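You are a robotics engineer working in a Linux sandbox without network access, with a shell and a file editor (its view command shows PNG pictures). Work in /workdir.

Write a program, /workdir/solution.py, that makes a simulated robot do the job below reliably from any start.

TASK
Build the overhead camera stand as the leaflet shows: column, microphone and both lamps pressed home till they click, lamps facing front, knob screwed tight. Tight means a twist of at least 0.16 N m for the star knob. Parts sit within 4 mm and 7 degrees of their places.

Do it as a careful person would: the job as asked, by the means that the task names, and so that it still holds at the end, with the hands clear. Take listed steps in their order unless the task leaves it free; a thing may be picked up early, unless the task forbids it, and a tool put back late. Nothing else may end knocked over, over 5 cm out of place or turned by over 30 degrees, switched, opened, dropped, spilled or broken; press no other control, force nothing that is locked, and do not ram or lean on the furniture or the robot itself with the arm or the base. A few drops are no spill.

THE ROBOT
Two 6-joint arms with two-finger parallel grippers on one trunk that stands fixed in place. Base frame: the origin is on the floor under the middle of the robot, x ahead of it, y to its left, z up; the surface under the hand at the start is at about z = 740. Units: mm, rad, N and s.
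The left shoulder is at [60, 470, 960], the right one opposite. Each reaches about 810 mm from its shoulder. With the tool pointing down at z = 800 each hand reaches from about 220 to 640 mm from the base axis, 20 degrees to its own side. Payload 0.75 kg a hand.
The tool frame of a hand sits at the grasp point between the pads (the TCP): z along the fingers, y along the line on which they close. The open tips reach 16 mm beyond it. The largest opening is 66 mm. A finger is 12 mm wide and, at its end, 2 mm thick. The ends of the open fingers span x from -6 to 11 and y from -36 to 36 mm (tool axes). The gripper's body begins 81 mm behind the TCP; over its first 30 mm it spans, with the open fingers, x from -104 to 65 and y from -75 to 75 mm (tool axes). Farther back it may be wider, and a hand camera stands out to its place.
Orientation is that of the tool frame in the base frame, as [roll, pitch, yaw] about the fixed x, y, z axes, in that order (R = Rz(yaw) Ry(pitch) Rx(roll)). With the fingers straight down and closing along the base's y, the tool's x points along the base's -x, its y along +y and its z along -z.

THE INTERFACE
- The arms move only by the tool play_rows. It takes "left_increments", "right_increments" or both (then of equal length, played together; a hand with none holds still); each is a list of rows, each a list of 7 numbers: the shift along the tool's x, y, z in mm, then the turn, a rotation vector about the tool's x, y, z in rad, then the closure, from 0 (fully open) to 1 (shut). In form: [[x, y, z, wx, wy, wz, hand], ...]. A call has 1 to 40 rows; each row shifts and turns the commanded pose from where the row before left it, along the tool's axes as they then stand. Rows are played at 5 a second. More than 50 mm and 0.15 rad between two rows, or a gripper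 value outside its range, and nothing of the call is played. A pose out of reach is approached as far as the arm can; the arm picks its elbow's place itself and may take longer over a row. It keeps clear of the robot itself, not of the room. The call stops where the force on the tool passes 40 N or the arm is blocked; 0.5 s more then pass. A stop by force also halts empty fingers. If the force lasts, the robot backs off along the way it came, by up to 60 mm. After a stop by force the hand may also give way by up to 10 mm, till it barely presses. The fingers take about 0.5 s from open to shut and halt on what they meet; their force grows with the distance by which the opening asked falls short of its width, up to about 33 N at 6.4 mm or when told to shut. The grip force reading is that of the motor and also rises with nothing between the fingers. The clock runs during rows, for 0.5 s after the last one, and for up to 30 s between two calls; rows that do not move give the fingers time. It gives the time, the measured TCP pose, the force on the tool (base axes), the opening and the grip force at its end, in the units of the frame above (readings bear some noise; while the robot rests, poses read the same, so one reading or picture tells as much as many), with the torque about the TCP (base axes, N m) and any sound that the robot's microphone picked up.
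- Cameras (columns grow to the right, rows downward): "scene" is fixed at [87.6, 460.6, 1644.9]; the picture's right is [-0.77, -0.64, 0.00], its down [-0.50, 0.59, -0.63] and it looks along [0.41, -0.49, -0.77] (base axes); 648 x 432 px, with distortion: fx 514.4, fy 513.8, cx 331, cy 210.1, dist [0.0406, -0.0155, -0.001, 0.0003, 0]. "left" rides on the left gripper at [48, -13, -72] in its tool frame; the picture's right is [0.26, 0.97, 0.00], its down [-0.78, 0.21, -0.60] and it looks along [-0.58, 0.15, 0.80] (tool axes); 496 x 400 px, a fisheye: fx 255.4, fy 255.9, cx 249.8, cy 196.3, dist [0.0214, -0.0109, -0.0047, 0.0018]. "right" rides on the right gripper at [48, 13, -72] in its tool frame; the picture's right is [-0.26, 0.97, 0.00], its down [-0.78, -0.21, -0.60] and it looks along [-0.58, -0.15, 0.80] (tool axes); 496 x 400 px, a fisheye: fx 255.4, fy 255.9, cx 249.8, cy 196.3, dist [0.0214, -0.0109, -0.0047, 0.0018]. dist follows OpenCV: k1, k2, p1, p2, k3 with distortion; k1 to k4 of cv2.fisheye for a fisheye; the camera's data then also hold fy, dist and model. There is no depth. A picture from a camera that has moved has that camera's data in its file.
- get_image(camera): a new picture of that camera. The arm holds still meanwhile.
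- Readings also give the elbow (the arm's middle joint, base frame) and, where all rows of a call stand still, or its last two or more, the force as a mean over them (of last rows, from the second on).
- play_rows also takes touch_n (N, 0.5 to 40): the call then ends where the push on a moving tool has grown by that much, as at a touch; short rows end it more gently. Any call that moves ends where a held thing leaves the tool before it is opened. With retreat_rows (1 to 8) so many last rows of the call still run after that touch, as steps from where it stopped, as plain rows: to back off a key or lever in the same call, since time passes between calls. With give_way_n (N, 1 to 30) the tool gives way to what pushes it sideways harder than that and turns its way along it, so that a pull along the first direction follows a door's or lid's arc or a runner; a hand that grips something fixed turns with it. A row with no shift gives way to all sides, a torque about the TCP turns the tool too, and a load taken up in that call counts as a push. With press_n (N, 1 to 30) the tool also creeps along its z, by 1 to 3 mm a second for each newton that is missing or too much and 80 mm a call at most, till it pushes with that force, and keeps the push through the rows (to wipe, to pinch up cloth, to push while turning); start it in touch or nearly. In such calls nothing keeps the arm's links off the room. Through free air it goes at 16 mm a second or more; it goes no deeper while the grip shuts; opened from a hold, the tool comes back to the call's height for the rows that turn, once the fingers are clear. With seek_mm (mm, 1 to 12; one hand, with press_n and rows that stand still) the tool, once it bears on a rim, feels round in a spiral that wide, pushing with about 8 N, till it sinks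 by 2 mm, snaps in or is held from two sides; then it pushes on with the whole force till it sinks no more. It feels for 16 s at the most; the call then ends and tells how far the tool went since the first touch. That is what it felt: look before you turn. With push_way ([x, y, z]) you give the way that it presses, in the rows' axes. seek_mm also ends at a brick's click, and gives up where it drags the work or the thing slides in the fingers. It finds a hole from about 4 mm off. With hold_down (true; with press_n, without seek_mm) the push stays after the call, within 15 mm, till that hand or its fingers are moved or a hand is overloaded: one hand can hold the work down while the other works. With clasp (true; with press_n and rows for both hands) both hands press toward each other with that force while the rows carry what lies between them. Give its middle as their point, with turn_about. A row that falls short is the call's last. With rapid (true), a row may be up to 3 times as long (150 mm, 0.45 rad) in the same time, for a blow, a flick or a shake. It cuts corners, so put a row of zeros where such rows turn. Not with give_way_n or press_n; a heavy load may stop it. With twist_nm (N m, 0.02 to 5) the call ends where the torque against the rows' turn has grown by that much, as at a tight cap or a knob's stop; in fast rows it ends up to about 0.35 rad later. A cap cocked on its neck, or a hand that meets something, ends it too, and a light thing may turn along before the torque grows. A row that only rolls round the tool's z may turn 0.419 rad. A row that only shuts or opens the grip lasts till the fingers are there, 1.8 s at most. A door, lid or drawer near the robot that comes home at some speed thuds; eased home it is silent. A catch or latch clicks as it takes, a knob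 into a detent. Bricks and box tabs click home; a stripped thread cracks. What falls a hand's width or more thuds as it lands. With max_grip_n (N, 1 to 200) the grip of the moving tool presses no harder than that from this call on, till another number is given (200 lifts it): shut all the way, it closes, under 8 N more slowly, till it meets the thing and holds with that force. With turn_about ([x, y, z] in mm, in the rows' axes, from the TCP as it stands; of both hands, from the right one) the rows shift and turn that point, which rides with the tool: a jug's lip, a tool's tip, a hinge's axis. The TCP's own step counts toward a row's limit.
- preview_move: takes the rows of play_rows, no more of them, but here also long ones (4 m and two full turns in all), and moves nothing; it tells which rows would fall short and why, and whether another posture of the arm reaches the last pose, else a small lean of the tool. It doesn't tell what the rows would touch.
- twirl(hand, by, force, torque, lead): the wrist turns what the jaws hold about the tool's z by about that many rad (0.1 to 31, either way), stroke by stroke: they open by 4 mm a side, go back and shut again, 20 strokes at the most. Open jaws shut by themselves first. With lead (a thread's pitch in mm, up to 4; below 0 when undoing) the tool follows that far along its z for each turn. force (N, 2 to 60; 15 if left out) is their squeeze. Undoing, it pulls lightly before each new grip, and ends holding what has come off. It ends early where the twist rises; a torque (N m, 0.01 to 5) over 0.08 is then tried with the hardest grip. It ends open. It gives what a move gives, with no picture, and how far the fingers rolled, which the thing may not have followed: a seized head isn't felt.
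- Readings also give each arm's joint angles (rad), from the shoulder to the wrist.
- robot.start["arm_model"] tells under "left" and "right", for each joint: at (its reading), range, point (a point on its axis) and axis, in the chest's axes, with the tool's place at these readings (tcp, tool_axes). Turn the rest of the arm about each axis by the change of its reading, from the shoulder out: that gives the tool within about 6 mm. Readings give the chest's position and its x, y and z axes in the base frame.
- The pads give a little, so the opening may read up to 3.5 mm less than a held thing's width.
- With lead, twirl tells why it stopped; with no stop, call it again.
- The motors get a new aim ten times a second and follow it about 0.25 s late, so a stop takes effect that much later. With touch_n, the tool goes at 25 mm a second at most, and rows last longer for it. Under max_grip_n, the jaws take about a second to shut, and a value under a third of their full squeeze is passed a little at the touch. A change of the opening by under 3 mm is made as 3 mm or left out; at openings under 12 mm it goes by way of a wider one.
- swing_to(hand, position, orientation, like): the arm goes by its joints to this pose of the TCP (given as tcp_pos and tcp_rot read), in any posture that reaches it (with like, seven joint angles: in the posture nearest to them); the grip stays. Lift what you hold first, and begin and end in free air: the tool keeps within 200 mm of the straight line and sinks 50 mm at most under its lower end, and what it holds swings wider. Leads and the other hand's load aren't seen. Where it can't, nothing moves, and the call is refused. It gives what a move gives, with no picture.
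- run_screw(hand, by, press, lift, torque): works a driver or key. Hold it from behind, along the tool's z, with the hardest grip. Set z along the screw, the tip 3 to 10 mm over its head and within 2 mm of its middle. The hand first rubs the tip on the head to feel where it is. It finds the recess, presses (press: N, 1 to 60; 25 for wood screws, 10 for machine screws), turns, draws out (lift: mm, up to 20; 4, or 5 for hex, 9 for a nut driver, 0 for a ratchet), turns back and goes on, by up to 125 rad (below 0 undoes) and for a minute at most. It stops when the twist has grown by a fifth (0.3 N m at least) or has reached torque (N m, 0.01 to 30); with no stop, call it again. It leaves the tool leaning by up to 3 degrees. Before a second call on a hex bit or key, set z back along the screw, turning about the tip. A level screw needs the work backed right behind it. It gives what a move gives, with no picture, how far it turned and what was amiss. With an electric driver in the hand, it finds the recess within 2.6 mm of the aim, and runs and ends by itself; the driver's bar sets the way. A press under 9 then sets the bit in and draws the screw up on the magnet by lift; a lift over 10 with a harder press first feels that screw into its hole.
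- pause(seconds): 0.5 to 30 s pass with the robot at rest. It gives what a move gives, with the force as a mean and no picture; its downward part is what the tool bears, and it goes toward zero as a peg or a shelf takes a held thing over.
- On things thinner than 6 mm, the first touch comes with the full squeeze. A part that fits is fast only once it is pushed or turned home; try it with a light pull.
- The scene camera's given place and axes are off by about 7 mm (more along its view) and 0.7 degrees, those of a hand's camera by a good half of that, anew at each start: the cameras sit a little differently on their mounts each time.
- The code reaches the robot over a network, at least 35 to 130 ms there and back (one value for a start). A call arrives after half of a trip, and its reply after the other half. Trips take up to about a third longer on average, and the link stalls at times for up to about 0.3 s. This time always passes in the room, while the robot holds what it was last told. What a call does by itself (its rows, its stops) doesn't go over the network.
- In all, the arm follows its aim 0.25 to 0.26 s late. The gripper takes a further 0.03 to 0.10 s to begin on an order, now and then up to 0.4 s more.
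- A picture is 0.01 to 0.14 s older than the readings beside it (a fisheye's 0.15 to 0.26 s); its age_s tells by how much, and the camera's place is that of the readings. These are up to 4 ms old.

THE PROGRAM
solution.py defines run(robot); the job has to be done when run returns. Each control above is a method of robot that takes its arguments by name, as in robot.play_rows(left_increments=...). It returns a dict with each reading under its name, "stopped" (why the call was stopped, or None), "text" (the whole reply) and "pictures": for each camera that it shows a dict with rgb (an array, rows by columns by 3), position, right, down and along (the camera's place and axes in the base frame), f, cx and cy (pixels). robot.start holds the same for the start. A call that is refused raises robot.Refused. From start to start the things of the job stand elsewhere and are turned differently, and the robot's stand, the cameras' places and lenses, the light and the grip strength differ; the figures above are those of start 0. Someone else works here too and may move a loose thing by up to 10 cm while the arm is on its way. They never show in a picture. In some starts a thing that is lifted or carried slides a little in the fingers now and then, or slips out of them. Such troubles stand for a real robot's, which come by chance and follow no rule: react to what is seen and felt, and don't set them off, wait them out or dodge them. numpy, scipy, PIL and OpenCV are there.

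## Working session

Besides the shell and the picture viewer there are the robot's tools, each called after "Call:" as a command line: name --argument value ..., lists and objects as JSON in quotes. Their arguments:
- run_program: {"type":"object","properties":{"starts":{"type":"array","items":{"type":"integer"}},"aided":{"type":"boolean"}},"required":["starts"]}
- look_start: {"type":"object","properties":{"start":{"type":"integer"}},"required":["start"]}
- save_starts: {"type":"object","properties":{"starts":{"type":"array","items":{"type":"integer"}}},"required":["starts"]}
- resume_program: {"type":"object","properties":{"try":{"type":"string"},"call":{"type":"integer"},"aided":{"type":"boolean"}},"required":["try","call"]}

Start 0 reads:
clock: 0.0
left_tcp_pos: [343.6, 86.4, 1023.1]
left_tcp_rot: [3.129, -0.007, 3.14]
left_wrist_force: [-0.2, 0.2, 0.1]
left_ft_torque: [0.03, 0.01, 0.03]
left_grip_width: 66.0
left_grip_force: 0.2
left_joint angles: [0.934, 0.435, 0.0, 1.082, 0.0, 1.639, 0.932]
left_elbow: [167.0, 324.9, 1206.9]
right_tcp_pos: [360.4, -212.0, 1012.0]
right_tcp_rot: [-3.134, -0.007, -3.14]
right_wrist_force: [-0.6, 0.6, -0.5]
right_ft_torque: [0.0, -0.01, 0.0]
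right_grip_width: 66.0
right_grip_force: 0.0
right_joint angles: [0.71, 0.138, 0.0, 1.557, 0.0, 1.459, 0.707]
right_elbow: [136.0, -405.1, 1249.0]
chest position: [-0.0, -0.1, 959.8]
chest axes: [[1.0, 0.0, 0.0], [0.0, 1.0, 0.0], [0.0, 0.0, 1.0]]
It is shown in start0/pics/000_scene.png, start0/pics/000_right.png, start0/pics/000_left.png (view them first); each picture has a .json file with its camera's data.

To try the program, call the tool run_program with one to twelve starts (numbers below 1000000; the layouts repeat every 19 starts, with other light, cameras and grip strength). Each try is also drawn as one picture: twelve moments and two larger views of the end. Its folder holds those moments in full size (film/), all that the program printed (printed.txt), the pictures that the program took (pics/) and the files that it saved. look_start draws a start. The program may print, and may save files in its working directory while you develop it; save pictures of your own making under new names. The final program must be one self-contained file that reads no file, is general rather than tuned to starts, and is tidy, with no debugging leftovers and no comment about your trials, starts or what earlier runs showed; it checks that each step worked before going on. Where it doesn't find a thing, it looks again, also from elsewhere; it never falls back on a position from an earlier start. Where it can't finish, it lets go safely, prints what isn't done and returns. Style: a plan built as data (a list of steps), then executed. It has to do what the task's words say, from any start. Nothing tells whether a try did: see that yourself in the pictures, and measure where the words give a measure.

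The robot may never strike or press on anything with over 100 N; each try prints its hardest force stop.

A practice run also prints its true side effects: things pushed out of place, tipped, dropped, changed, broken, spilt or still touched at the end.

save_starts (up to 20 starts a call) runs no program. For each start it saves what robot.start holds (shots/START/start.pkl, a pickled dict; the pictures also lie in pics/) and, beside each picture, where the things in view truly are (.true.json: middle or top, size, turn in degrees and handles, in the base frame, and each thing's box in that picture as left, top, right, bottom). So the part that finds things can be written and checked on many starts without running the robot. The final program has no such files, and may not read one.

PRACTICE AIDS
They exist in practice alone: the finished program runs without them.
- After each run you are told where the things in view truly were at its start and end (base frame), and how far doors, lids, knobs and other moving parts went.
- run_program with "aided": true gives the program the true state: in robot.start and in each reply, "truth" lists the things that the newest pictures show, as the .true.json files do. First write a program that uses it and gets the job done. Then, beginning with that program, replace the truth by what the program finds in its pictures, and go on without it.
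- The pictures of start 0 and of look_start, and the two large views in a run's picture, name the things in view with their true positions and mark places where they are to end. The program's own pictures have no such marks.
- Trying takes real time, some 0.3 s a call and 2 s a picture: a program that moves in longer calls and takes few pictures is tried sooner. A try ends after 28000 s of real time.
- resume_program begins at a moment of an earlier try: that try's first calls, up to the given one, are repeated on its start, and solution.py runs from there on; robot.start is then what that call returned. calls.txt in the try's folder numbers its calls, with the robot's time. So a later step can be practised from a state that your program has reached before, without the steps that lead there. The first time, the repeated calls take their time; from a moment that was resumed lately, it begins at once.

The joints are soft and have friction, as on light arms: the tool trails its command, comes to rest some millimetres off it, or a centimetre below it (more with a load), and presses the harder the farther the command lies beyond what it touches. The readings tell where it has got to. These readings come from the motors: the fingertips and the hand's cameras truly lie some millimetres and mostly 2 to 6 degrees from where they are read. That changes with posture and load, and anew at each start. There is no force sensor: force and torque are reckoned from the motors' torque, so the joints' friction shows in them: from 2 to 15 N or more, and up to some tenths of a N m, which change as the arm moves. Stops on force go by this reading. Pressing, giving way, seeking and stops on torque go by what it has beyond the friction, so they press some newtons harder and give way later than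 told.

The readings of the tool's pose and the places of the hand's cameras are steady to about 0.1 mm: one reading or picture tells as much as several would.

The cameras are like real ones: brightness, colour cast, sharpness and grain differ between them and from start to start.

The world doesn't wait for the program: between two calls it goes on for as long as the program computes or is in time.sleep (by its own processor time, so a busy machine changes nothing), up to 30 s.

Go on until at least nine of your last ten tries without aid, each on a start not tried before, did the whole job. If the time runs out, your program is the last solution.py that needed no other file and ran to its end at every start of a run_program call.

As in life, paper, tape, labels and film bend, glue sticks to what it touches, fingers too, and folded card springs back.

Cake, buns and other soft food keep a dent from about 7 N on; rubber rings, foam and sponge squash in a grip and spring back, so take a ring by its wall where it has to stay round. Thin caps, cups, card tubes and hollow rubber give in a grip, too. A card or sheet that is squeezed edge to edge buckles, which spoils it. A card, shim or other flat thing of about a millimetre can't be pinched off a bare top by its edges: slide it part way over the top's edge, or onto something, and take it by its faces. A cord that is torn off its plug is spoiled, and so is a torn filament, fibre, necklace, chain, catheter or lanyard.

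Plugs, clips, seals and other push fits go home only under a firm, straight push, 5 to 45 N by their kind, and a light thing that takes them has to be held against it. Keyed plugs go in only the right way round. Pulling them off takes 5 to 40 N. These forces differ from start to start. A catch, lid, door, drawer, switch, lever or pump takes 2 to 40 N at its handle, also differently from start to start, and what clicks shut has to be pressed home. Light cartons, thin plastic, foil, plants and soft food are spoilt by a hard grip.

```bash
cd /workdir; ls -laR . | head -50; cat start0/pics/*.json; nproc; free -g; python3 -c "import cv2, scipy, numpy; print(cv2.__version__, scipy.__version__, numpy.__version__)"; python3 --version
```

```text
.:
total 16
drwxr-xr-x  4 agent agent 4096 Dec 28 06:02 .
drwxr-xr-x 22 root  root  4096 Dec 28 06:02 ..
drwxr-xr-x  2 agent agent 4096 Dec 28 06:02 pics
drwxr-xr-x  3 agent agent 4096 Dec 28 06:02 start0

./pics:
total 8
drwxr-xr-x 2 agent agent 4096 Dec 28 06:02 .
drwxr-xr-x 4 agent agent 4096 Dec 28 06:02 ..

./start0:
total 12
drwxr-xr-x 3 agent agent 4096 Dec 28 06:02 .
drwxr-xr-x 4 agent agent 4096 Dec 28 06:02 ..
drwxr-xr-x 2 agent agent 4096 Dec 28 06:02 pics

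./start0/pics:
total 948
drwxr-xr-x 2 agent agent   4096 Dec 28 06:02 .
drwxr-xr-x 3 agent agent   4096 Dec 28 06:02 ..
-rw-r--r-- 1 agent agent    272 Jan  1  1970 000_left.json
-rw-r--r-- 1 agent agent 256912 Jan  1  1970 000_left.png
-rw-r--r-- 1 agent agent    275 Jan  1  1970 000_right.json
-rw-r--r-- 1 agent agent 253438 Jan  1  1970 000_right.png
-rw-r--r-- 1 agent agent    274 Jan  1  1970 000_scene.json
-rw-r--r-- 1 agent agent 437076 Jan  1  1970 000_scene.png
{"position": [295.5, 73.6, 1096.6], "right": [-0.2553, 0.9667, 0.0134], "down": [0.7801, 0.1978, 0.5936], "along": [0.5712, 0.1621, -0.8046], "f": 255.4, "cx": 249.8, "cy": 196.3, "fy": 255.9, "dist": [0.0214, -0.0109, -0.0047, 0.0018], "model": "fisheye", "age_s": 0.211}{"position": [313.1, -198.1, 1085.4], "right": [0.2536, 0.9673, -0.0093], "down": [0.7805, -0.199, 0.5927], "along": [0.5714, -0.1575, -0.8054], "f": 255.4, "cx": 249.8, "cy": 196.3, "fy": 255.9, "dist": [0.0214, -0.0109, -0.0047, 0.0018], "model": "fisheye", "age_s": 0.172}{"position": [87.6, 460.6, 1644.9], "right": [-0.7673, -0.6413, 0.0], "down": [-0.4955, 0.5929, -0.6348], "along": [0.4071, -0.4871, -0.7727], "f": 514.4, "cx": 331.0, "cy": 210.1, "fy": 513.8, "dist": [0.0406, -0.0155, -0.001, 0.0003, 0], "model": "radial", "age_s": 0.088}2
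               total        used        free      shared  buff/cache   available
Mem:               3           0           3           0           0           3
Swap:              0           0           0
4.12.0 1.16.1 2.3.5
Python 3.13.15
```

View /workdir/start0/pics/000_scene.png

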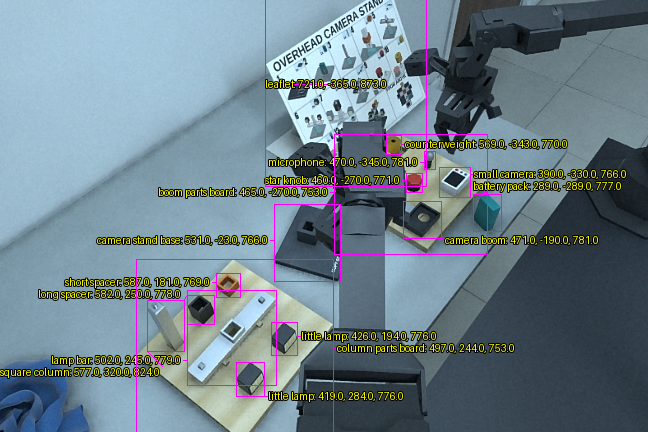

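View /workdir/start0/pics/000_right.png

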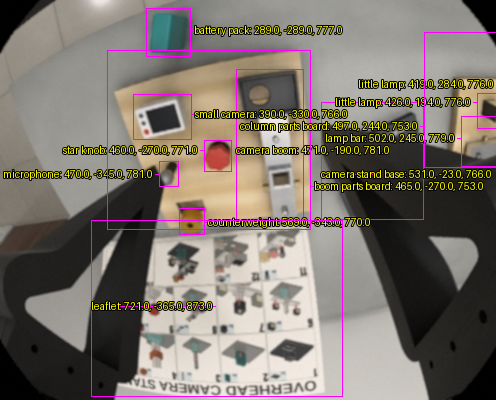

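View /workdir/start0/pics/000_left.png

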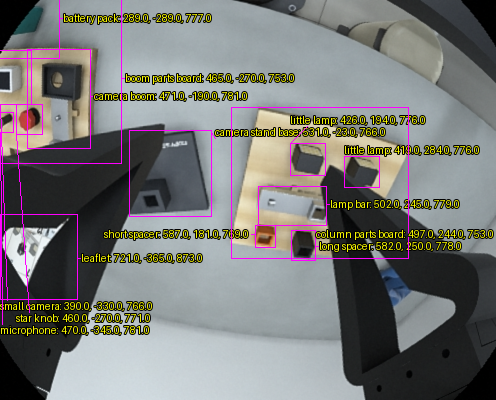

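Call:
save_starts --starts '[0,1,2,3,4,5,6,7,8,9,10,11,12,13,14,15,16,17,18]'

```text
shots/0: start.pkl, pics/000_scene.true.json, pics/000_right.true.json, pics/000_left.true.json
shots/1: start.pkl, pics/000_scene.true.json, pics/000_right.true.json, pics/000_left.true.json
shots/2: start.pkl, pics/000_scene.true.json, pics/000_right.true.json, pics/000_left.true.json
shots/3: start.pkl, pics/000_scene.true.json, pics/000_right.true.json, pics/000_left.true.json
shots/4: start.pkl, pics/000_scene.true.json, pics/000_right.true.json, pics/000_left.true.json
shots/5: start.pkl, pics/000_scene.true.json, pics/000_right.true.json, pics/000_left.true.json
shots/6: start.pkl, pics/000_scene.true.json, pics/000_right.true.json, pics/000_left.true.json
shots/7: start.pkl, pics/000_scene.true.json, pics/000_right.true.json, pics/000_left.true.json
shots/8: start.pkl, pics/000_scene.true.json, pics/000_right.true.json, pics/000_left.true.json
shots/9: start.pkl, pics/000_scene.true.json, pics/000_right.true.json, pics/000_left.true.json
shots/10: start.pkl, pics/000_scene.true.json, pics/000_right.true.json, pics/000_left.true.json
shots/11: start.pkl, pics/000_scene.true.json, pics/000_right.true.json, pics/000_left.true.json
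shots/12: start.pkl, pics/000_scene.true.json, pics/000_right.true.json, pics/000_left.true.json
shots/13: start.pkl, pics/000_scene.true.json, pics/000_right.true.json, pics/000_left.true.json
shots/14: start.pkl, pics/000_scene.true.json, pics/000_right.true.json, pics/000_left.true.json
shots/15: start.pkl, pics/000_scene.true.json, pics/000_right.true.json, pics/000_left.true.json
shots/16: start.pkl, pics/000_scene.true.json, pics/000_right.true.json, pics/000_left.true.json
shots/17: start.pkl, pics/000_scene.true.json, pics/000_right.true.json, pics/000_left.true.json
shots/18: start.pkl, pics/000_scene.true.json, pics/000_right.true.json, pics/000_left.true.json
```

```bash
cd /workdir; ls -R shots/0; cat shots/0/pics/000_scene.true.json; echo; python3 -c "
import pickle
d=pickle.load(open('shots/0/start.pkl','rb'))
for k,v in d.items():
    if k=='pictures':
        for c,p in v.items(): print(c,{a:(b if a!='rgb' else b.shape) for a,b in p.items()})
    else: print(k,':',v)
"
```

```text
shots/0:
pics
start.pkl

shots/0/pics:
000_left.json
000_left.png
000_left.true.json
000_right.json
000_right.png
000_right.true.json
000_scene.json
000_scene.png
000_scene.true.json
{"time_s": 0.0, "things": [{"name": "camera stand base", "centre": [531.0, -23.0, 766.0], "size": [160.0, 140.0, 52.0], "yaw": -69.0, "tilt": 0, "foot_top_z": [740.0, 792.0], "box": [274, 204, 340, 281]}, {"name": "battery pack", "centre": [289.0, -289.0, 777.0], "size": [44.0, 22.0, 75.0], "yaw": 160.0, "tilt": 0, "foot_top_z": [740.0, 815.0], "box": [473, 194, 501, 231]}, {"name": "short spacer", "centre": [587.0, 181.0, 769.0], "size": [30.0, 30.0, 22.0], "yaw": -86.0, "tilt": 0, "foot_top_z": [758.0, 780.0], "box": [216, 273, 240, 297]}, {"name": "lamp bar", "centre": [502.0, 245.0, 779.0], "size":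 [194.0, 36.0, 26.0], "yaw": -86.0, "tilt": 0, "foot_top_z": [766.0, 792.0], "box": [187, 290, 276, 385]}, {"name": "long spacer", "centre": [582.0, 250.0, 778.0], "size": [30.0, 30.0, 40.0], "yaw": -86.0, "tilt": 0, "foot_top_z": [758.0, 798.0], "box": [187, 295, 214, 324]}, {"name": "camera boom", "centre": [471.0, -190.0, 781.0], "size": [70.0, 218.0, 30.0], "yaw": -90.0, "tilt": 0, "foot_top_z": [766.0, 796.0], "box": [403, 201, 441, 238]}, {"name": "counterweight", "centre": [569.0, -343.0, 770.0], "size": [36.0, 36.0, 24.0], "yaw": 90.0, "tilt": 0, "foot_top_z": [758.0, 782.0], "box": [386, 135, 401, 154]}, {"name": "small camera", "centre": [390.0, -330.0, 766.0], "size": [60.0, 42.0, 39.0], "yaw": -90.0, "tilt": 0, "foot_top_z": [747.0, 786.0], "box": [439, 167, 470, 197]}, {"name": "square column", "centre": [577.0, 320.0, 824.0], "size": [20.0, 20.0, 160.0], "yaw": -86.0, "tilt": 0, "foot_top_z": [744.0, 903.0], "box": [147, 300, 184, 351]}, {"name": "little lamp", "centre": [419.0, 284.0, 776.0], "size": [36.0, 28.0, 36.0], "yaw": -86.0, "tilt": 0, "foot_top_z": [758.0, 794.0], "box": [236, 362, 264, 396]}, {"name": "little lamp", "centre": [426.0, 194.0, 776.0], "size": [36.0, 28.0, 36.0], "yaw": -86.0, "tilt": 0, "foot_top_z": [758.0, 794.0], "box": [271, 322, 297, 355]}, {"name": "star knob", "centre": [460.0, -270.0, 771.0], "size": [36.0, 36.0, 27.0], "yaw": -90.0, "tilt": 0, "foot_top_z": [758.0, 785.0], "box": [406, 173, 422, 192]}, {"name": "microphone", "centre": [470.0, -345.0, 781.0], "size": [21.0, 21.0, 46.0], "yaw": -90.0, "tilt": 0, "foot_top_z": [758.0, 803.0], "box": [424, 151, 435, 169]}, {"name": "boom parts board", "centre": [465.0, -270.0, 753.0], "size": [250.0, 250.0, 26.0], "yaw": -90.0, "tilt": 0, "foot_top_z": [740.0, 766.0], "box": [334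, 134, 487, 254]}, {"name": "column parts board", "centre": [497.0, 244.0, 753.0], "size": [250.0, 250.0, 26.0], "yaw": -86.0, "tilt": 0, "foot_top_z": [740.0, 766.0], "box": [136, 259, 333, 435]}, {"name": "leaflet", "centre": [721.0, -365.0, 873.0], "size": [420.0, 193.0, 265.0], "yaw": -91.0, "tilt": 0, "foot_top_z": [740.0, 1005.0], "box": [265, -15, 426, 186]}]}
stopped : None
text : clock: 0.0
left_tcp_pos: [343.6, 86.4, 1023.1]
left_tcp_rot: [3.129, -0.007, 3.14]
left_wrist_force: [-0.2, 0.2, 0.1]
left_ft_torque: [0.03, 0.01, 0.03]
left_grip_width: 66.0
left_grip_force: 0.2
left_joint angles: [0.934, 0.435, 0.0, 1.082, 0.0, 1.639, 0.932]
left_elbow: [167.0, 324.9, 1206.9]
right_tcp_pos: [360.4, -212.0, 1012.0]
right_tcp_rot: [-3.134, -0.007, -3.14]
right_wrist_force: [-0.6, 0.6, -0.5]
right_ft_torque: [0.0, -0.01, 0.0]
right_grip_width: 66.0
right_grip_force: 0.0
right_joint angles: [0.71, 0.138, 0.0, 1.557, 0.0, 1.459, 0.707]
right_elbow: [136.0, -405.1, 1249.0]
chest position: [-0.0, -0.1, 959.8]
chest axes: [[1.0, 0.0, 0.0], [0.0, 1.0, 0.0], [0.0, 0.0, 1.0]]
clock : 0.0
left_tcp_pos : [343.6, 86.4, 1023.1]
left_tcp_rot : [3.129, -0.007, 3.14]
left_wrist_force : [-0.2, 0.2, 0.1]
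left_ft_torque : [0.03, 0.01, 0.03]
left_grip_width : 66.0
left_grip_force : 0.2
left_joint angles : [0.934, 0.435, 0.0, 1.082, 0.0, 1.639, 0.932]
left_elbow : [167.0, 324.9, 1206.9]
right_tcp_pos : [360.4, -212.0, 1012.0]
right_tcp_rot : [-3.134, -0.007, -3.14]
right_wrist_force : [-0.6, 0.6, -0.5]
right_ft_torque : [0.0, -0.01, 0.0]
right_grip_width : 66.0
right_grip_force : 0.0
right_joint angles : [0.71, 0.138, 0.0, 1.557, 0.0, 1.459, 0.707]
right_elbow : [136.0, -405.1, 1249.0]
chest position : [-0.0, -0.1, 959.8]
chest axes : [[1.0, 0.0, 0.0], [0.0, 1.0, 0.0], [0.0, 0.0, 1.0]]
scene {'position': array([  87.6,  460.6, 1644.9]), 'right': array([-0.7673, -0.6413,  0.    ]), 'down': array([-0.4955,  0.5929, -0.6348]), 'along': array([ 0.4071, -0.4871, -0.7727]), 'f': 514.4, 'cx': 331.0, 'cy': 210.1, 'fy': 513.8, 'dist': array([ 0.0406, -0.0155, -0.001 ,  0.0003,  0.    ]), 'model': 'radial', 'age_s': 0.088, 'rgb': (432, 648, 3)}
right {'position': array([ 313.1, -198.1, 1085.4]), 'right': array([ 0.2536,  0.9673, -0.0093]), 'down': array([ 0.7805, -0.199 ,  0.5927]), 'along': array([ 0.5714, -0.1575, -0.8054]), 'f': 255.4, 'cx': 249.8, 'cy': 196.3, 'fy': 255.9, 'dist': array([ 0.0214, -0.0109, -0.0047,  0.0018]), 'model': 'fisheye', 'age_s': 0.172, 'rgb': (400, 496, 3)}
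left {'position': array([ 295.5,   73.6, 1096.6]), 'right': array([-0.2553,  0.9667,  0.0134]), 'down': array([0.7801, 0.1978, 0.5936]), 'along': array([ 0.5712,  0.1621, -0.8046]), 'f': 255.4, 'cx': 249.8, 'cy': 196.3, 'fy': 255.9, 'dist': array([ 0.0214, -0.0109, -0.0047,  0.0018]), 'model': 'fisheye', 'age_s': 0.211, 'rgb': (400, 496, 3)}
arm_model : {'left': {'at': [0.93462, 0.43476, 0.0, 1.0828, -0.0007, 1.63869, 0.93253], 'range': [[-3.05433, 3.05433], [-1.81514, 1.22173], [0.0, 0.0], [0.03491, 3.10669], [-3.05433, 3.05433], [-1.8326, 2.19911], [-3.05433, 3.05433]], 'point': [[60.0, 470.0, -48.0], [60.0, 470.0, 0.0], [60.0, 470.0, 0.0], [167.2, 324.9, 247.0], [285.8, 164.3, 257.6], [345.2, 83.9, 262.9], [344.3, 85.2, 158.2]], 'axis': [[0.0, 0.0, -1.0], [0.8044, 0.5942, 0.0], [0.0, 0.0, 0.0], [0.8044, 0.5942, 0.0], [-0.5933, 0.8032, -0.0531], [0.8043, 0.5942, 0.0006], [0.0082, -0.0122, 0.9999]], 'slides': [False, False, False, False, False, False, False], 'tcp': [343.6, 86.4, 63.2], 'tool_axes': [[-1.0, 0.0012, 0.0075], [0.0013, 0.9999, 0.0122], [-0.0074, 0.0122, -0.9999]]}, 'right': {'at': [0.71, 0.1384, 0.0, 1.55614, -0.00017, 1.45822, 0.70738], 'range': [[-3.05433, 3.05433], [-1.81514, 1.22173], [0.0, 0.0], [0.03491, 3.10669], [-3.05433, 3.05433], [-1.8326, 2.19911], [-3.05433, 3.05433]], 'point': [[60.0, -470.0, -48.1], [60.0, -470.0, 0.0], [60.0, -470.0, 0.0], [136.1, -404.6, 288.9], [286.6, -275.2, 264.2], [361.9, -210.5, 251.9], [361.0, -211.3, 147.1]], 'axis': [[0.0, 0.0, 1.0], [-0.6519, 0.7583, 0.0], [0.0, 0.0, 0.0], [-0.6519, 0.7583, 0.0], [0.7525, 0.6469, -0.1235], [-0.6519, 0.7583, -0.0001], [-0.0085, -0.0075, -0.9999]], 'slides': [False, False, False, False, False, False, False], 'tcp': [360.3, -212.0, 52.1], 'tool_axes': [[-1.0, -0.0018, 0.0077], [-0.0019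, 1.0, -0.0074], [-0.0077, -0.0075, -0.9999]]}}
```

```bash
cd /workdir; mkdir -p tmp; cat > mont.py <<'E'
import sys, cv2, numpy as np
def mont(files, out, cols, scale=1.0):
    ims=[cv2.imread(f) if isinstance(f,str) else f for f in files]
    ims=[cv2.resize(i,None,fx=scale,fy=scale,interpolation=cv2.INTER_CUBIC if scale>1 else cv2.INTER_AREA) for i in ims]
    h=max(i.shape[0] for i in ims); w=max(i.shape[1] for i in ims)
    rows=(len(ims)+cols-1)//cols
    M=np.zeros((rows*h,cols*w,3),np.uint8)
    for k,i in enumerate(ims):
        M[k//cols*h:k//cols*h+i.shape[0],k%cols*w:k%cols*w+i.shape[1]]=i
    cv2.imwrite(out,M)
if __name__=='__main__':
    mont(sys.argv[4:],sys.argv[1],int(sys.argv[2]),float(sys.argv[3]))
E
python3 mont.py tmp/a.png 3 1 shots/{0,1,2,3,4,5,6,7,8}/pics/000_scene.png
python3 - <<'E'
import json
for s in range(19):
    T={}
    for c in ['scene','left','right']:
        for t in json.load(open(f'/workdir/shots/{s}/pics/000_{c}.true.json'))['things']:
            T[(t['name'],tuple(t['centre']))]=t
    print(s, '; '.join(f"{t['name'][:14]} {[int(x) for x in t['centre']]} {int(t['yaw'])}" for k,t in sorted(T.items()) if 'board' in k[0] or 'base' in k[0] or 'leaf' in k[0] or k[0] not in ['short spacer','lamp bar','long spacer','camera boom','counterweight','small camera','square column','little lamp','star knob','microphone']))
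E
```

```text
0 battery pack [289, -289, 777] 160; boom parts boa [465, -270, 753] -90; camera stand b [531, -23, 766] -69; column parts b [497, 244, 753] -86; leaflet [721, -365, 873] -91
1 battery pack [610, -341, 781] -91; boom parts boa [526, -270, 753] -91; camera stand b [544, -27, 766] -80
2 battery pack [380, -487, 777] 172; boom parts boa [415, -320, 753] -90; camera stand b [441, -59, 766] -91; column parts b [453, 185, 753] -80
3 battery pack [528, -388, 777] 151; boom parts boa [465, -220, 753] -90; camera stand b [503, 17, 766] -90; column parts b [465, 280, 753] -90
4 battery pack [550, -390, 781] -90; boom parts boa [465, -320, 753] -90; camera stand b [510, -80, 766] -83; column parts b [476, 186, 753] -83; leaflet [775, -346, 873] -71
5 battery pack [513, -431, 777] 66; boom parts boa [415, -270, 753] -90; camera stand b [479, -48, 766] -92; column parts b [464, 235, 753] -91; leaflet [735, -282, 873] -82
6 battery pack [481, -488, 777] -2; boom parts boa [465, -320, 753] -90; camera stand b [523, -67, 766] -95; column parts b [493, 207, 753] -102
7 battery pack [500, -440, 781] -90; boom parts boa [415, -370, 753] -90; camera stand b [470, -139, 766] -83; column parts b [455, 139, 753] -93; leaflet [736, -398, 873] -70
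8 battery pack [500, -290, 781] -90; boom parts boa [415, -220, 753] -90; camera stand b [476, 24, 766] -101; column parts b [456, 276, 753] -87; leaflet [744, -194, 873] -98
9 battery pack [500, -340, 781] -90; boom parts boa [415, -270, 753] -90; camera stand b [443, -30, 766] -106; column parts b [436, 240, 753] -81; leaflet [690, -227, 873] -90
10 battery pack [620, -436, 777] 171; boom parts boa [502, -270, 753] -90; camera stand b [548, -14, 766] -107
11 battery pack [414, -337, 777] 6; boom parts boa [415, -170, 753] -90; camera stand b [478, 73, 766] -102; column parts b [449, 371, 753] -82
12 battery pack [500, -240, 781] -90; boom parts boa [415, -170, 753] -90; camera stand b [478, 91, 766] -81; column parts b [425, 360, 753] -85; leaflet [692, -209, 873] -90
13 battery pack [453, -338, 777] -122; boom parts boa [415, -170, 753] -90; camera stand b [467, 69, 766] -83; column parts b [450, 369, 753] -98
14 battery pack [615, -437, 777] -51; boom parts boa [515, -270, 753] -90; camera stand b [550, -35, 766] -95; column parts b [558, 261, 753] -92
15 battery pack [550, -340, 781] -90; boom parts boa [465, -270, 753] -90; camera stand b [528, -15, 766] -97; column parts b [496, 250, 753] -86
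16 battery pack [307, -413, 777] -40; boom parts boa [465, -370, 753] -90; camera stand b [493, -111, 766] -97; column parts b [492, 173, 753] -91; leaflet [760, -332, 873] -93
17 battery pack [500, -290, 781] -90; boom parts boa [415, -220, 753] -90; camera stand b [449, 20, 766] -81; column parts b [426, 309, 753] -85
18 battery pack [394, -402, 751] -178; boom parts boa [465, -220, 753] -90; camera stand b [524, 15, 766] -94; column parts b [465, 280, 753] -90
```

View /workdir/tmp/a.png

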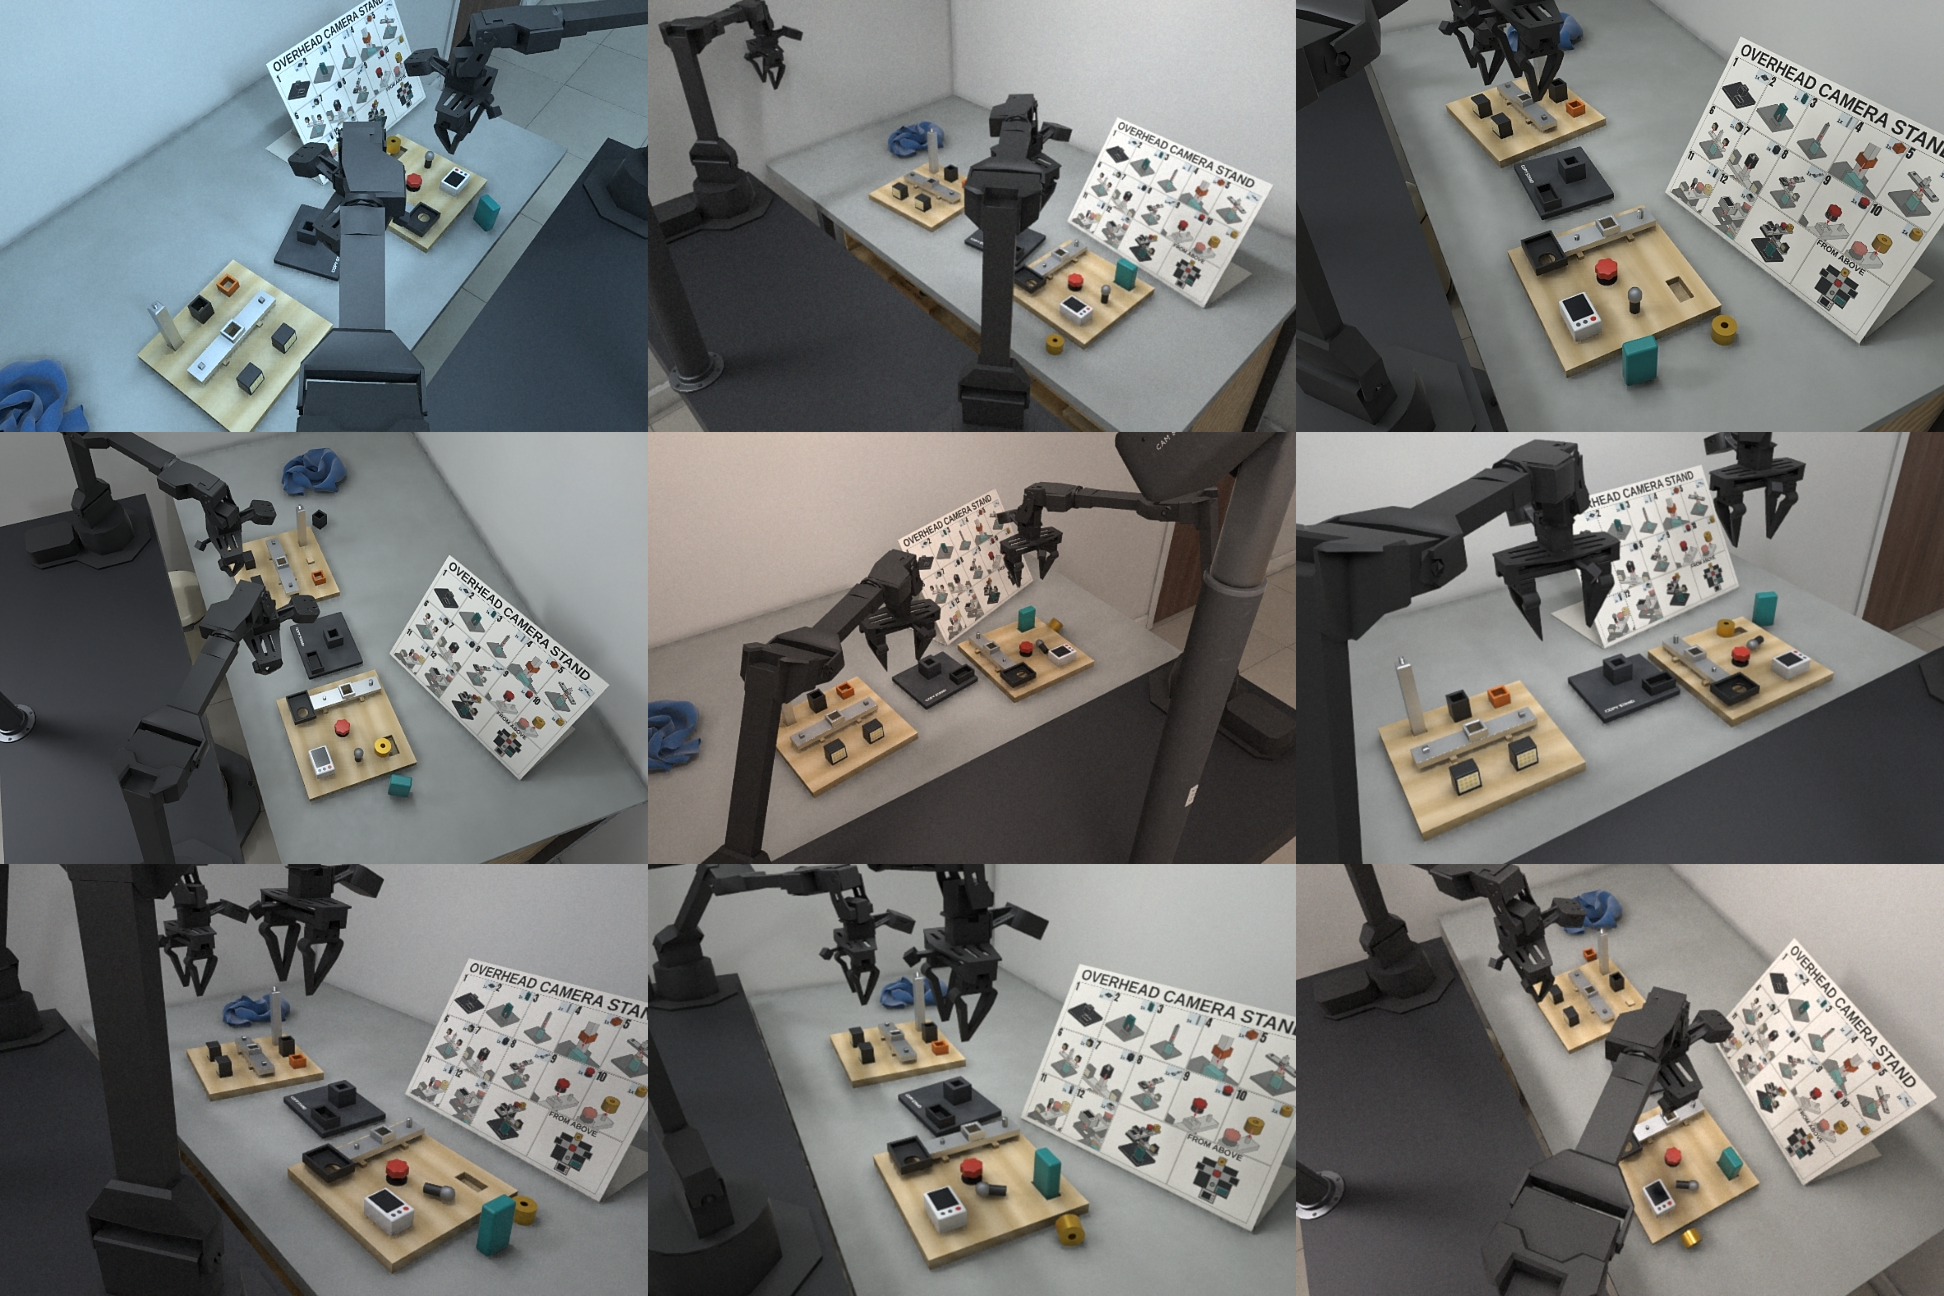

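```bash
cd /workdir; python3 mont.py tmp/a.png 3 1 shots/{9,10,11,12,13,14,15,16,17,18}/pics/000_scene.png
python3 - <<'E'
import json
for s in range(19):
    T={}
    for c in ['scene','left','right']:
        for t in json.load(open(f'/workdir/shots/{s}/pics/000_{c}.true.json'))['things']:
            T[(t['name'],tuple(t['centre']))]=t
    print(s)
    for k,t in sorted(T.items()):
        if k[0] in ['battery pack','short spacer','long spacer','counterweight','microphone','little lamp','star knob','small camera','square column','lamp bar','camera boom']:
            print(f"   {t['name'][:9]:9s} {[int(x) for x in t['centre']]} y{int(t['yaw'])} t{t['tilt']}",end=';')
    print()
E
```

```text
0
   battery p [289, -289, 777] y160 t0;   camera bo [471, -190, 781] y-90 t0;   counterwe [569, -343, 770] y90 t0;   lamp bar  [502, 245, 779] y-86 t0;   little la [419, 284, 776] y-86 t0;   little la [426, 194, 776] y-86 t0;   long spac [582, 250, 778] y-86 t0;   microphon [470, -345, 781] y-90 t0;   short spa [587, 181, 769] y-86 t0;   small cam [390, -330, 766] y-90 t0;   square co [577, 320, 824] y-86 t0;   star knob [460, -270, 771] y-90 t0;
1
   battery p [610, -341, 781] y-91 t0;   camera bo [533, -190, 781] y-91 t0;   counterwe [359, -348, 752] y-3 t0;   lamp bar  [552, 274, 779] y-84 t0;   little la [468, 310, 776] y-84 t0;   little la [477, 221, 776] y-84 t0;   long spac [632, 282, 778] y-84 t0;   microphon [530, -345, 781] y-91 t0;   short spa [639, 212, 769] y-84 t0;   small cam [450, -328, 766] y-91 t0;   square co [625, 351, 824] y-84 t0;   star knob [521, -270, 771] y-91 t0;
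2
   battery p [380, -487, 777] y172 t0;   camera bo [421, -240, 781] y-90 t0;   counterwe [520, -481, 752] y-69 t0;   lamp bar  [458, 185, 779] y-80 t0;   little la [371, 216, 776] y-80 t0;   little la [387, 127, 776] y-80 t0;   long spac [537, 199, 778] y-80 t0;   microphon [420, -395, 781] y-90 t0;   short spa [549, 130, 769] y-80 t0;   small cam [340, -380, 766] y-90 t0;   square co [525, 268, 824] y-80 t0;   star knob [410, -320, 771] y-90 t0;
3
   battery p [528, -388, 777] y151 t0;   camera bo [471, -140, 781] y-90 t0;   counterwe [528, -293, 770] y-63 t0;   lamp bar  [470, 280, 779] y-90 t0;   little la [390, 235, 776] y-90 t0;   little la [390, 325, 776] y-90 t0;   long spac [623, 417, 760] y-61 t0;   microphon [470, -295, 781] y-90 t0;   short spa [550, 210, 769] y-90 t0;   small cam [390, -280, 766] y-90 t0;   square co [550, 350, 824] y-90 t0;   star knob [460, -220, 771] y-90 t0;
4
   battery p [550, -390, 781] y-90 t0;   camera bo [471, -240, 781] y-90 t0;   counterwe [514, -463, 760] y107 t41;   lamp bar  [481, 186, 779] y-83 t0;   little la [396, 222, 776] y-83 t0;   little la [406, 132, 776] y-83 t0;   long spac [560, 196, 778] y-83 t0;   microphon [450, -364, 768] y173 t85;   short spa [568, 126, 769] y-83 t0;   small cam [390, -380, 766] y-90 t0;   square co [552, 265, 824] y-83 t0;   star knob [460, -320, 771] y-90 t0;
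5
   battery p [513, -431, 777] y66 t0;   camera bo [421, -190, 781] y-90 t0;   counterwe [507, -317, 770] y-178 t0;   lamp bar  [469, 235, 779] y-91 t0;   little la [388, 191, 776] y-91 t0;   little la [389, 281, 776] y-91 t0;   long spac [549, 234, 778] y-91 t0;   microphon [436, -331, 768] y-73 t85;   short spa [548, 164, 769] y-91 t0;   small cam [340, -330, 766] y-90 t0;   square co [549, 304, 824] y-91 t0;   star knob [410, -270, 771] y-90 t0;
6
   battery p [481, -488, 777] y-2 t0;   camera bo [471, -240, 781] y-90 t0;   counterwe [564, -473, 752] y131 t0;   lamp bar  [498, 206, 779] y-102 t0;   little la [411, 178, 776] y-102 t0;   little la [429, 266, 776] y-102 t0;   long spac [577, 190, 778] y-102 t0;   microphon [483, -387, 768] y115 t85;   short spa [562, 121, 769] y-102 t0;   small cam [390, -380, 766] y-90 t0;   square co [591, 258, 824] y-102 t0;   star knob [460, -320, 771] y-90 t0;
7
   battery p [500, -440, 781] y-90 t0;   camera bo [421, -290, 781] y-90 t0;   counterwe [484, -528, 757] y159 t90;   lamp bar  [460, 139, 779] y-93 t0;   little la [378, 97, 776] y-93 t0;   little la [382, 187, 776] y-93 t0;   long spac [540, 135, 778] y-93 t0;   microphon [419, -417, 768] y-27 t85;   short spa [536, 65, 769] y-93 t0;   small cam [340, -430, 766] y-90 t0;   square co [543, 205, 824] y-93 t0;   star knob [410, -370, 771] y-90 t0;
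8
   battery p [500, -290, 781] y-90 t0;   camera bo [421, -140, 781] y-90 t0;   counterwe [358, -371, 757] y180 t90;   lamp bar  [461, 277, 779] y-87 t0;   little la [379, 318, 776] y-87 t0;   little la [383, 228, 776] y-87 t0;   long spac [541, 280, 778] y-87 t0;   microphon [406, -283, 768] y-139 t84;   short spa [535, 440, 751] y-1 t0;   small cam [340, -280, 766] y-90 t0;   square co [538, 350, 824] y-87 t0;   star knob [410, -220, 771] y-90 t0;
9
   battery p [500, -340, 781] y-90 t0;   camera bo [421, -190, 781] y-90 t0;   counterwe [319, -412, 760] y-55 t41;   lamp bar  [441, 241, 779] y-81 t0;   little la [355, 272, 776] y-81 t0;   little la [370, 184, 776] y-81 t0;   long spac [520, 254, 778] y-81 t0;   microphon [436, -327, 768] y-159 t84;   short spa [532, 185, 769] y-81 t0;   small cam [340, -330, 766] y-90 t0;   square co [509, 323, 824] y-81 t0;   star knob [410, -270, 771] y-90 t0;
10
   battery p [620, -436, 777] y171 t0;   camera bo [509, -190, 781] y-90 t0;   counterwe [342, -376, 757] y88 t90;   lamp bar  [570, 282, 779] y-92 t0;   little la [488, 240, 776] y-92 t0;   little la [492, 330, 776] y-92 t0;   long spac [650, 279, 778] y-92 t0;   microphon [515, -333, 768] y163 t85;   short spa [647, 209, 769] y-92 t0;   small cam [427, -329, 766] y-90 t0;   square co [653, 349, 824] y-92 t0;   star knob [497, -270, 771] y-90 t0;
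11
   battery p [414, -337, 777] y6 t0;   camera bo [421, -90, 781] y-90 t0;   counterwe [342, -313, 760] y123 t38;   lamp bar  [454, 372, 779] y-82 t0;   little la [369, 405, 776] y-82 t0;   little la [381, 316, 776] y-82 t0;   long spac [533, 383, 778] y-82 t0;   microphon [420, -245, 781] y-90 t0;   short spa [543, 314, 769] y-82 t0;   small cam [340, -230, 766] y-90 t0;   square co [523, 452, 824] y-82 t0;   star knob [410, -170, 771] y-90 t0;
12
   battery p [500, -240, 781] y-90 t0;   camera bo [421, -90, 781] y-90 t0;   counterwe [459, -339, 752] y-123 t0;   lamp bar  [430, 360, 779] y-85 t0;   little la [346, 398, 776] y-85 t0;   little la [354, 308, 776] y-85 t0;   long spac [509, 367, 778] y-85 t0;   microphon [436, -248, 768] y-84 t85;   short spa [515, 297, 769] y-85 t0;   small cam [340, -230, 766] y-90 t0;   square co [503, 437, 824] y-85 t0;   star knob [410, -170, 771] y-90 t0;
13
   battery p [453, -338, 777] y-122 t0;   camera bo [421, -90, 781] y-90 t0;   counterwe [350, -327, 752] y-150 t0;   lamp bar  [455, 369, 779] y-98 t0;   little la [370, 335, 776] y-98 t0;   little la [382, 424, 776] y-98 t0;   long spac [534, 358, 778] y-98 t0;   microphon [438, -214, 768] y-4 t85;   short spa [525, 289, 769] y-98 t0;   small cam [340, -230, 766] y-90 t0;   square co [544, 428, 824] y-98 t0;   star knob [410, -170, 771] y-90 t0;
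14
   battery p [615, -437, 777] y-51 t0;   camera bo [521, -190, 781] y-90 t0;   counterwe [603, -282, 770] y-104 t0;   lamp bar  [563, 261, 779] y-92 t0;   little la [482, 218, 776] y-92 t0;   little la [485, 308, 776] y-92 t0;   long spac [643, 259, 778] y-92 t0;   microphon [524, -333, 768] y178 t85;   short spa [642, 189, 769] y-92 t0;   small cam [440, -330, 766] y-90 t0;   square co [645, 329, 824] y-92 t0;   star knob [510, -270, 771] y-90 t0;
15
   battery p [550, -340, 781] y-90 t0;   camera bo [471, -190, 781] y-90 t0;   counterwe [445, -439, 752] y-15 t0;   lamp bar  [501, 250, 779] y-86 t0;   little la [419, 290, 776] y-86 t0;   little la [424, 200, 776] y-86 t0;   long spac [581, 255, 778] y-86 t0;   microphon [470, -345, 781] y-90 t0;   short spa [586, 185, 769] y-86 t0;   small cam [390, -330, 766] y-90 t0;   square co [577, 325, 824] y-86 t0;   star knob [460, -270, 771] y-90 t0;
16
   battery p [307, -413, 777] y-40 t0;   camera bo [471, -290, 781] y-90 t0;   counterwe [518, -377, 770] y-122 t0;   lamp bar  [497, 173, 779] y-91 t0;   little la [417, 129, 776] y-91 t0;   little la [418, 219, 776] y-91 t0;   long spac [577, 172, 778] y-91 t0;   microphon [462, -436, 768] y149 t85;   short spa [576, 102, 769] y-91 t0;   small cam [390, -430, 766] y-90 t0;   square co [578, 242, 824] y-91 t0;   star knob [460, -370, 771] y-90 t0;
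17
   battery p [500, -290, 781] y-90 t0;   camera bo [421, -140, 781] y-90 t0;   counterwe [500, -220, 770] y-90 t0;   lamp bar  [431, 310, 779] y-85 t0;   little la [347, 347, 776] y-85 t0;   little la [356, 258, 776] y-85 t0;   long spac [511, 317, 778] y-85 t0;   microphon [401, -285, 768] y-27 t85;   short spa [517, 247, 769] y-85 t0;   small cam [340, -280, 766] y-90 t0;   square co [504, 387, 824] y-85 t0;   star knob [429, -230, 771] y171 t0;
18
   battery p [394, -402, 751] y-178 t90;   camera bo [471, -140, 781] y-90 t0;   counterwe [521, -308, 770] y122 t0;   lamp bar  [470, 280, 779] y-90 t0;   little la [390, 235, 776] y-90 t0;   little la [390, 325, 776] y-90 t0;   long spac [550, 280, 778] y-90 t0;   microphon [470, -295, 781] y-90 t0;   short spa [625, 398, 751] y123 t0;   small cam [390, -280, 766] y-90 t0;   square co [550, 350, 824] y-90 t0;   star knob [460, -220, 771] y-90 t0;
```

View /workdir/tmp/a.png

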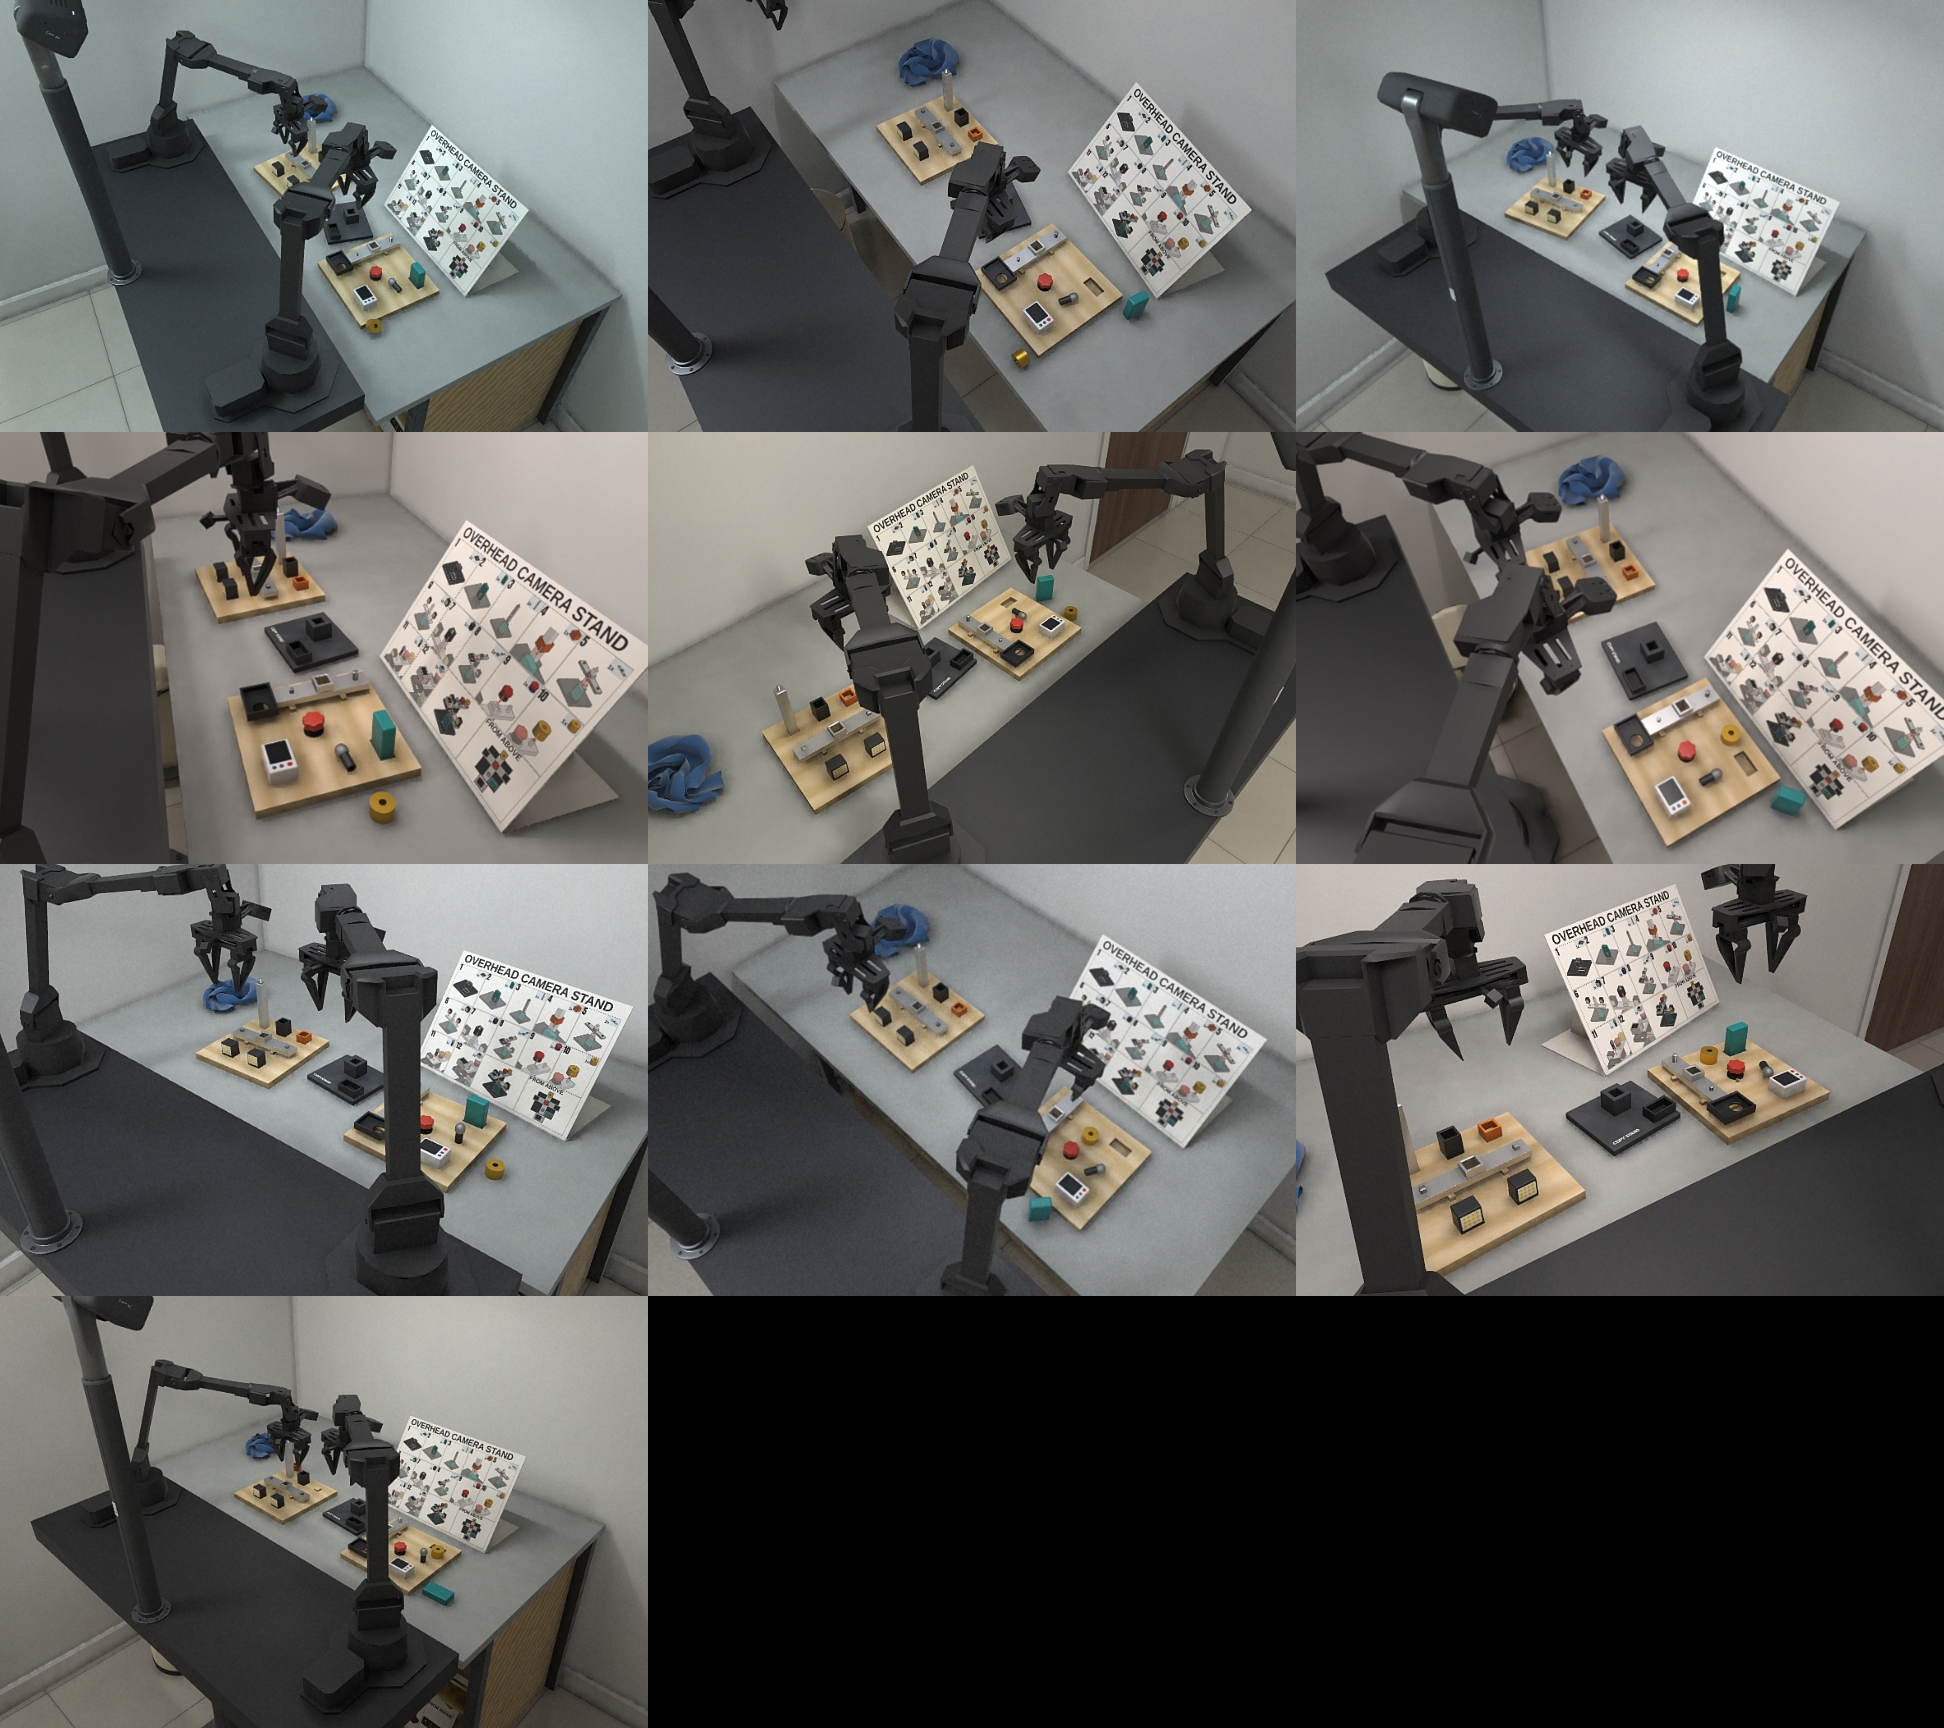

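Call:
look_start --start 2

```text
clock: 0.0
left_tcp_pos: [351.5, 36.5, 956.3]
left_tcp_rot: [3.129, -0.008, -3.142]
left_wrist_force: [0.2, 0.9, 0.4]
left_ft_torque: [-0.01, 0.02, 0.01]
left_grip_width: 66.0
left_grip_force: 0.0
left_joint angles: [0.979, 0.635, 0.0, 0.97, 0.0, 1.552, 0.977]
left_elbow: [186.0, 283.1, 1166.1]
right_tcp_pos: [353.5, -224.1, 1074.7]
right_tcp_rot: [-3.135, -0.007, -3.14]
right_wrist_force: [-0.1, -0.7, 0.7]
right_ft_torque: [0.02, 0.04, 0.0]
right_grip_width: 66.0
right_grip_force: 0.0
right_joint angles: [0.698, 0.087, 0.0, 1.414, 0.0, 1.651, 0.696]
right_elbow: [126.1, -414.9, 1254.0]
chest position: [-0.0, 0.0, 960.1]
chest axes: [[1.0, 0.0004, 0.0], [-0.0004, 1.0, 0.0], [0.0, 0.0, 1.0]]
pictures: runs/002_start2/pics/000_scene.png, runs/002_start2/pics/000_right.png, runs/002_start2/pics/000_left.png
```

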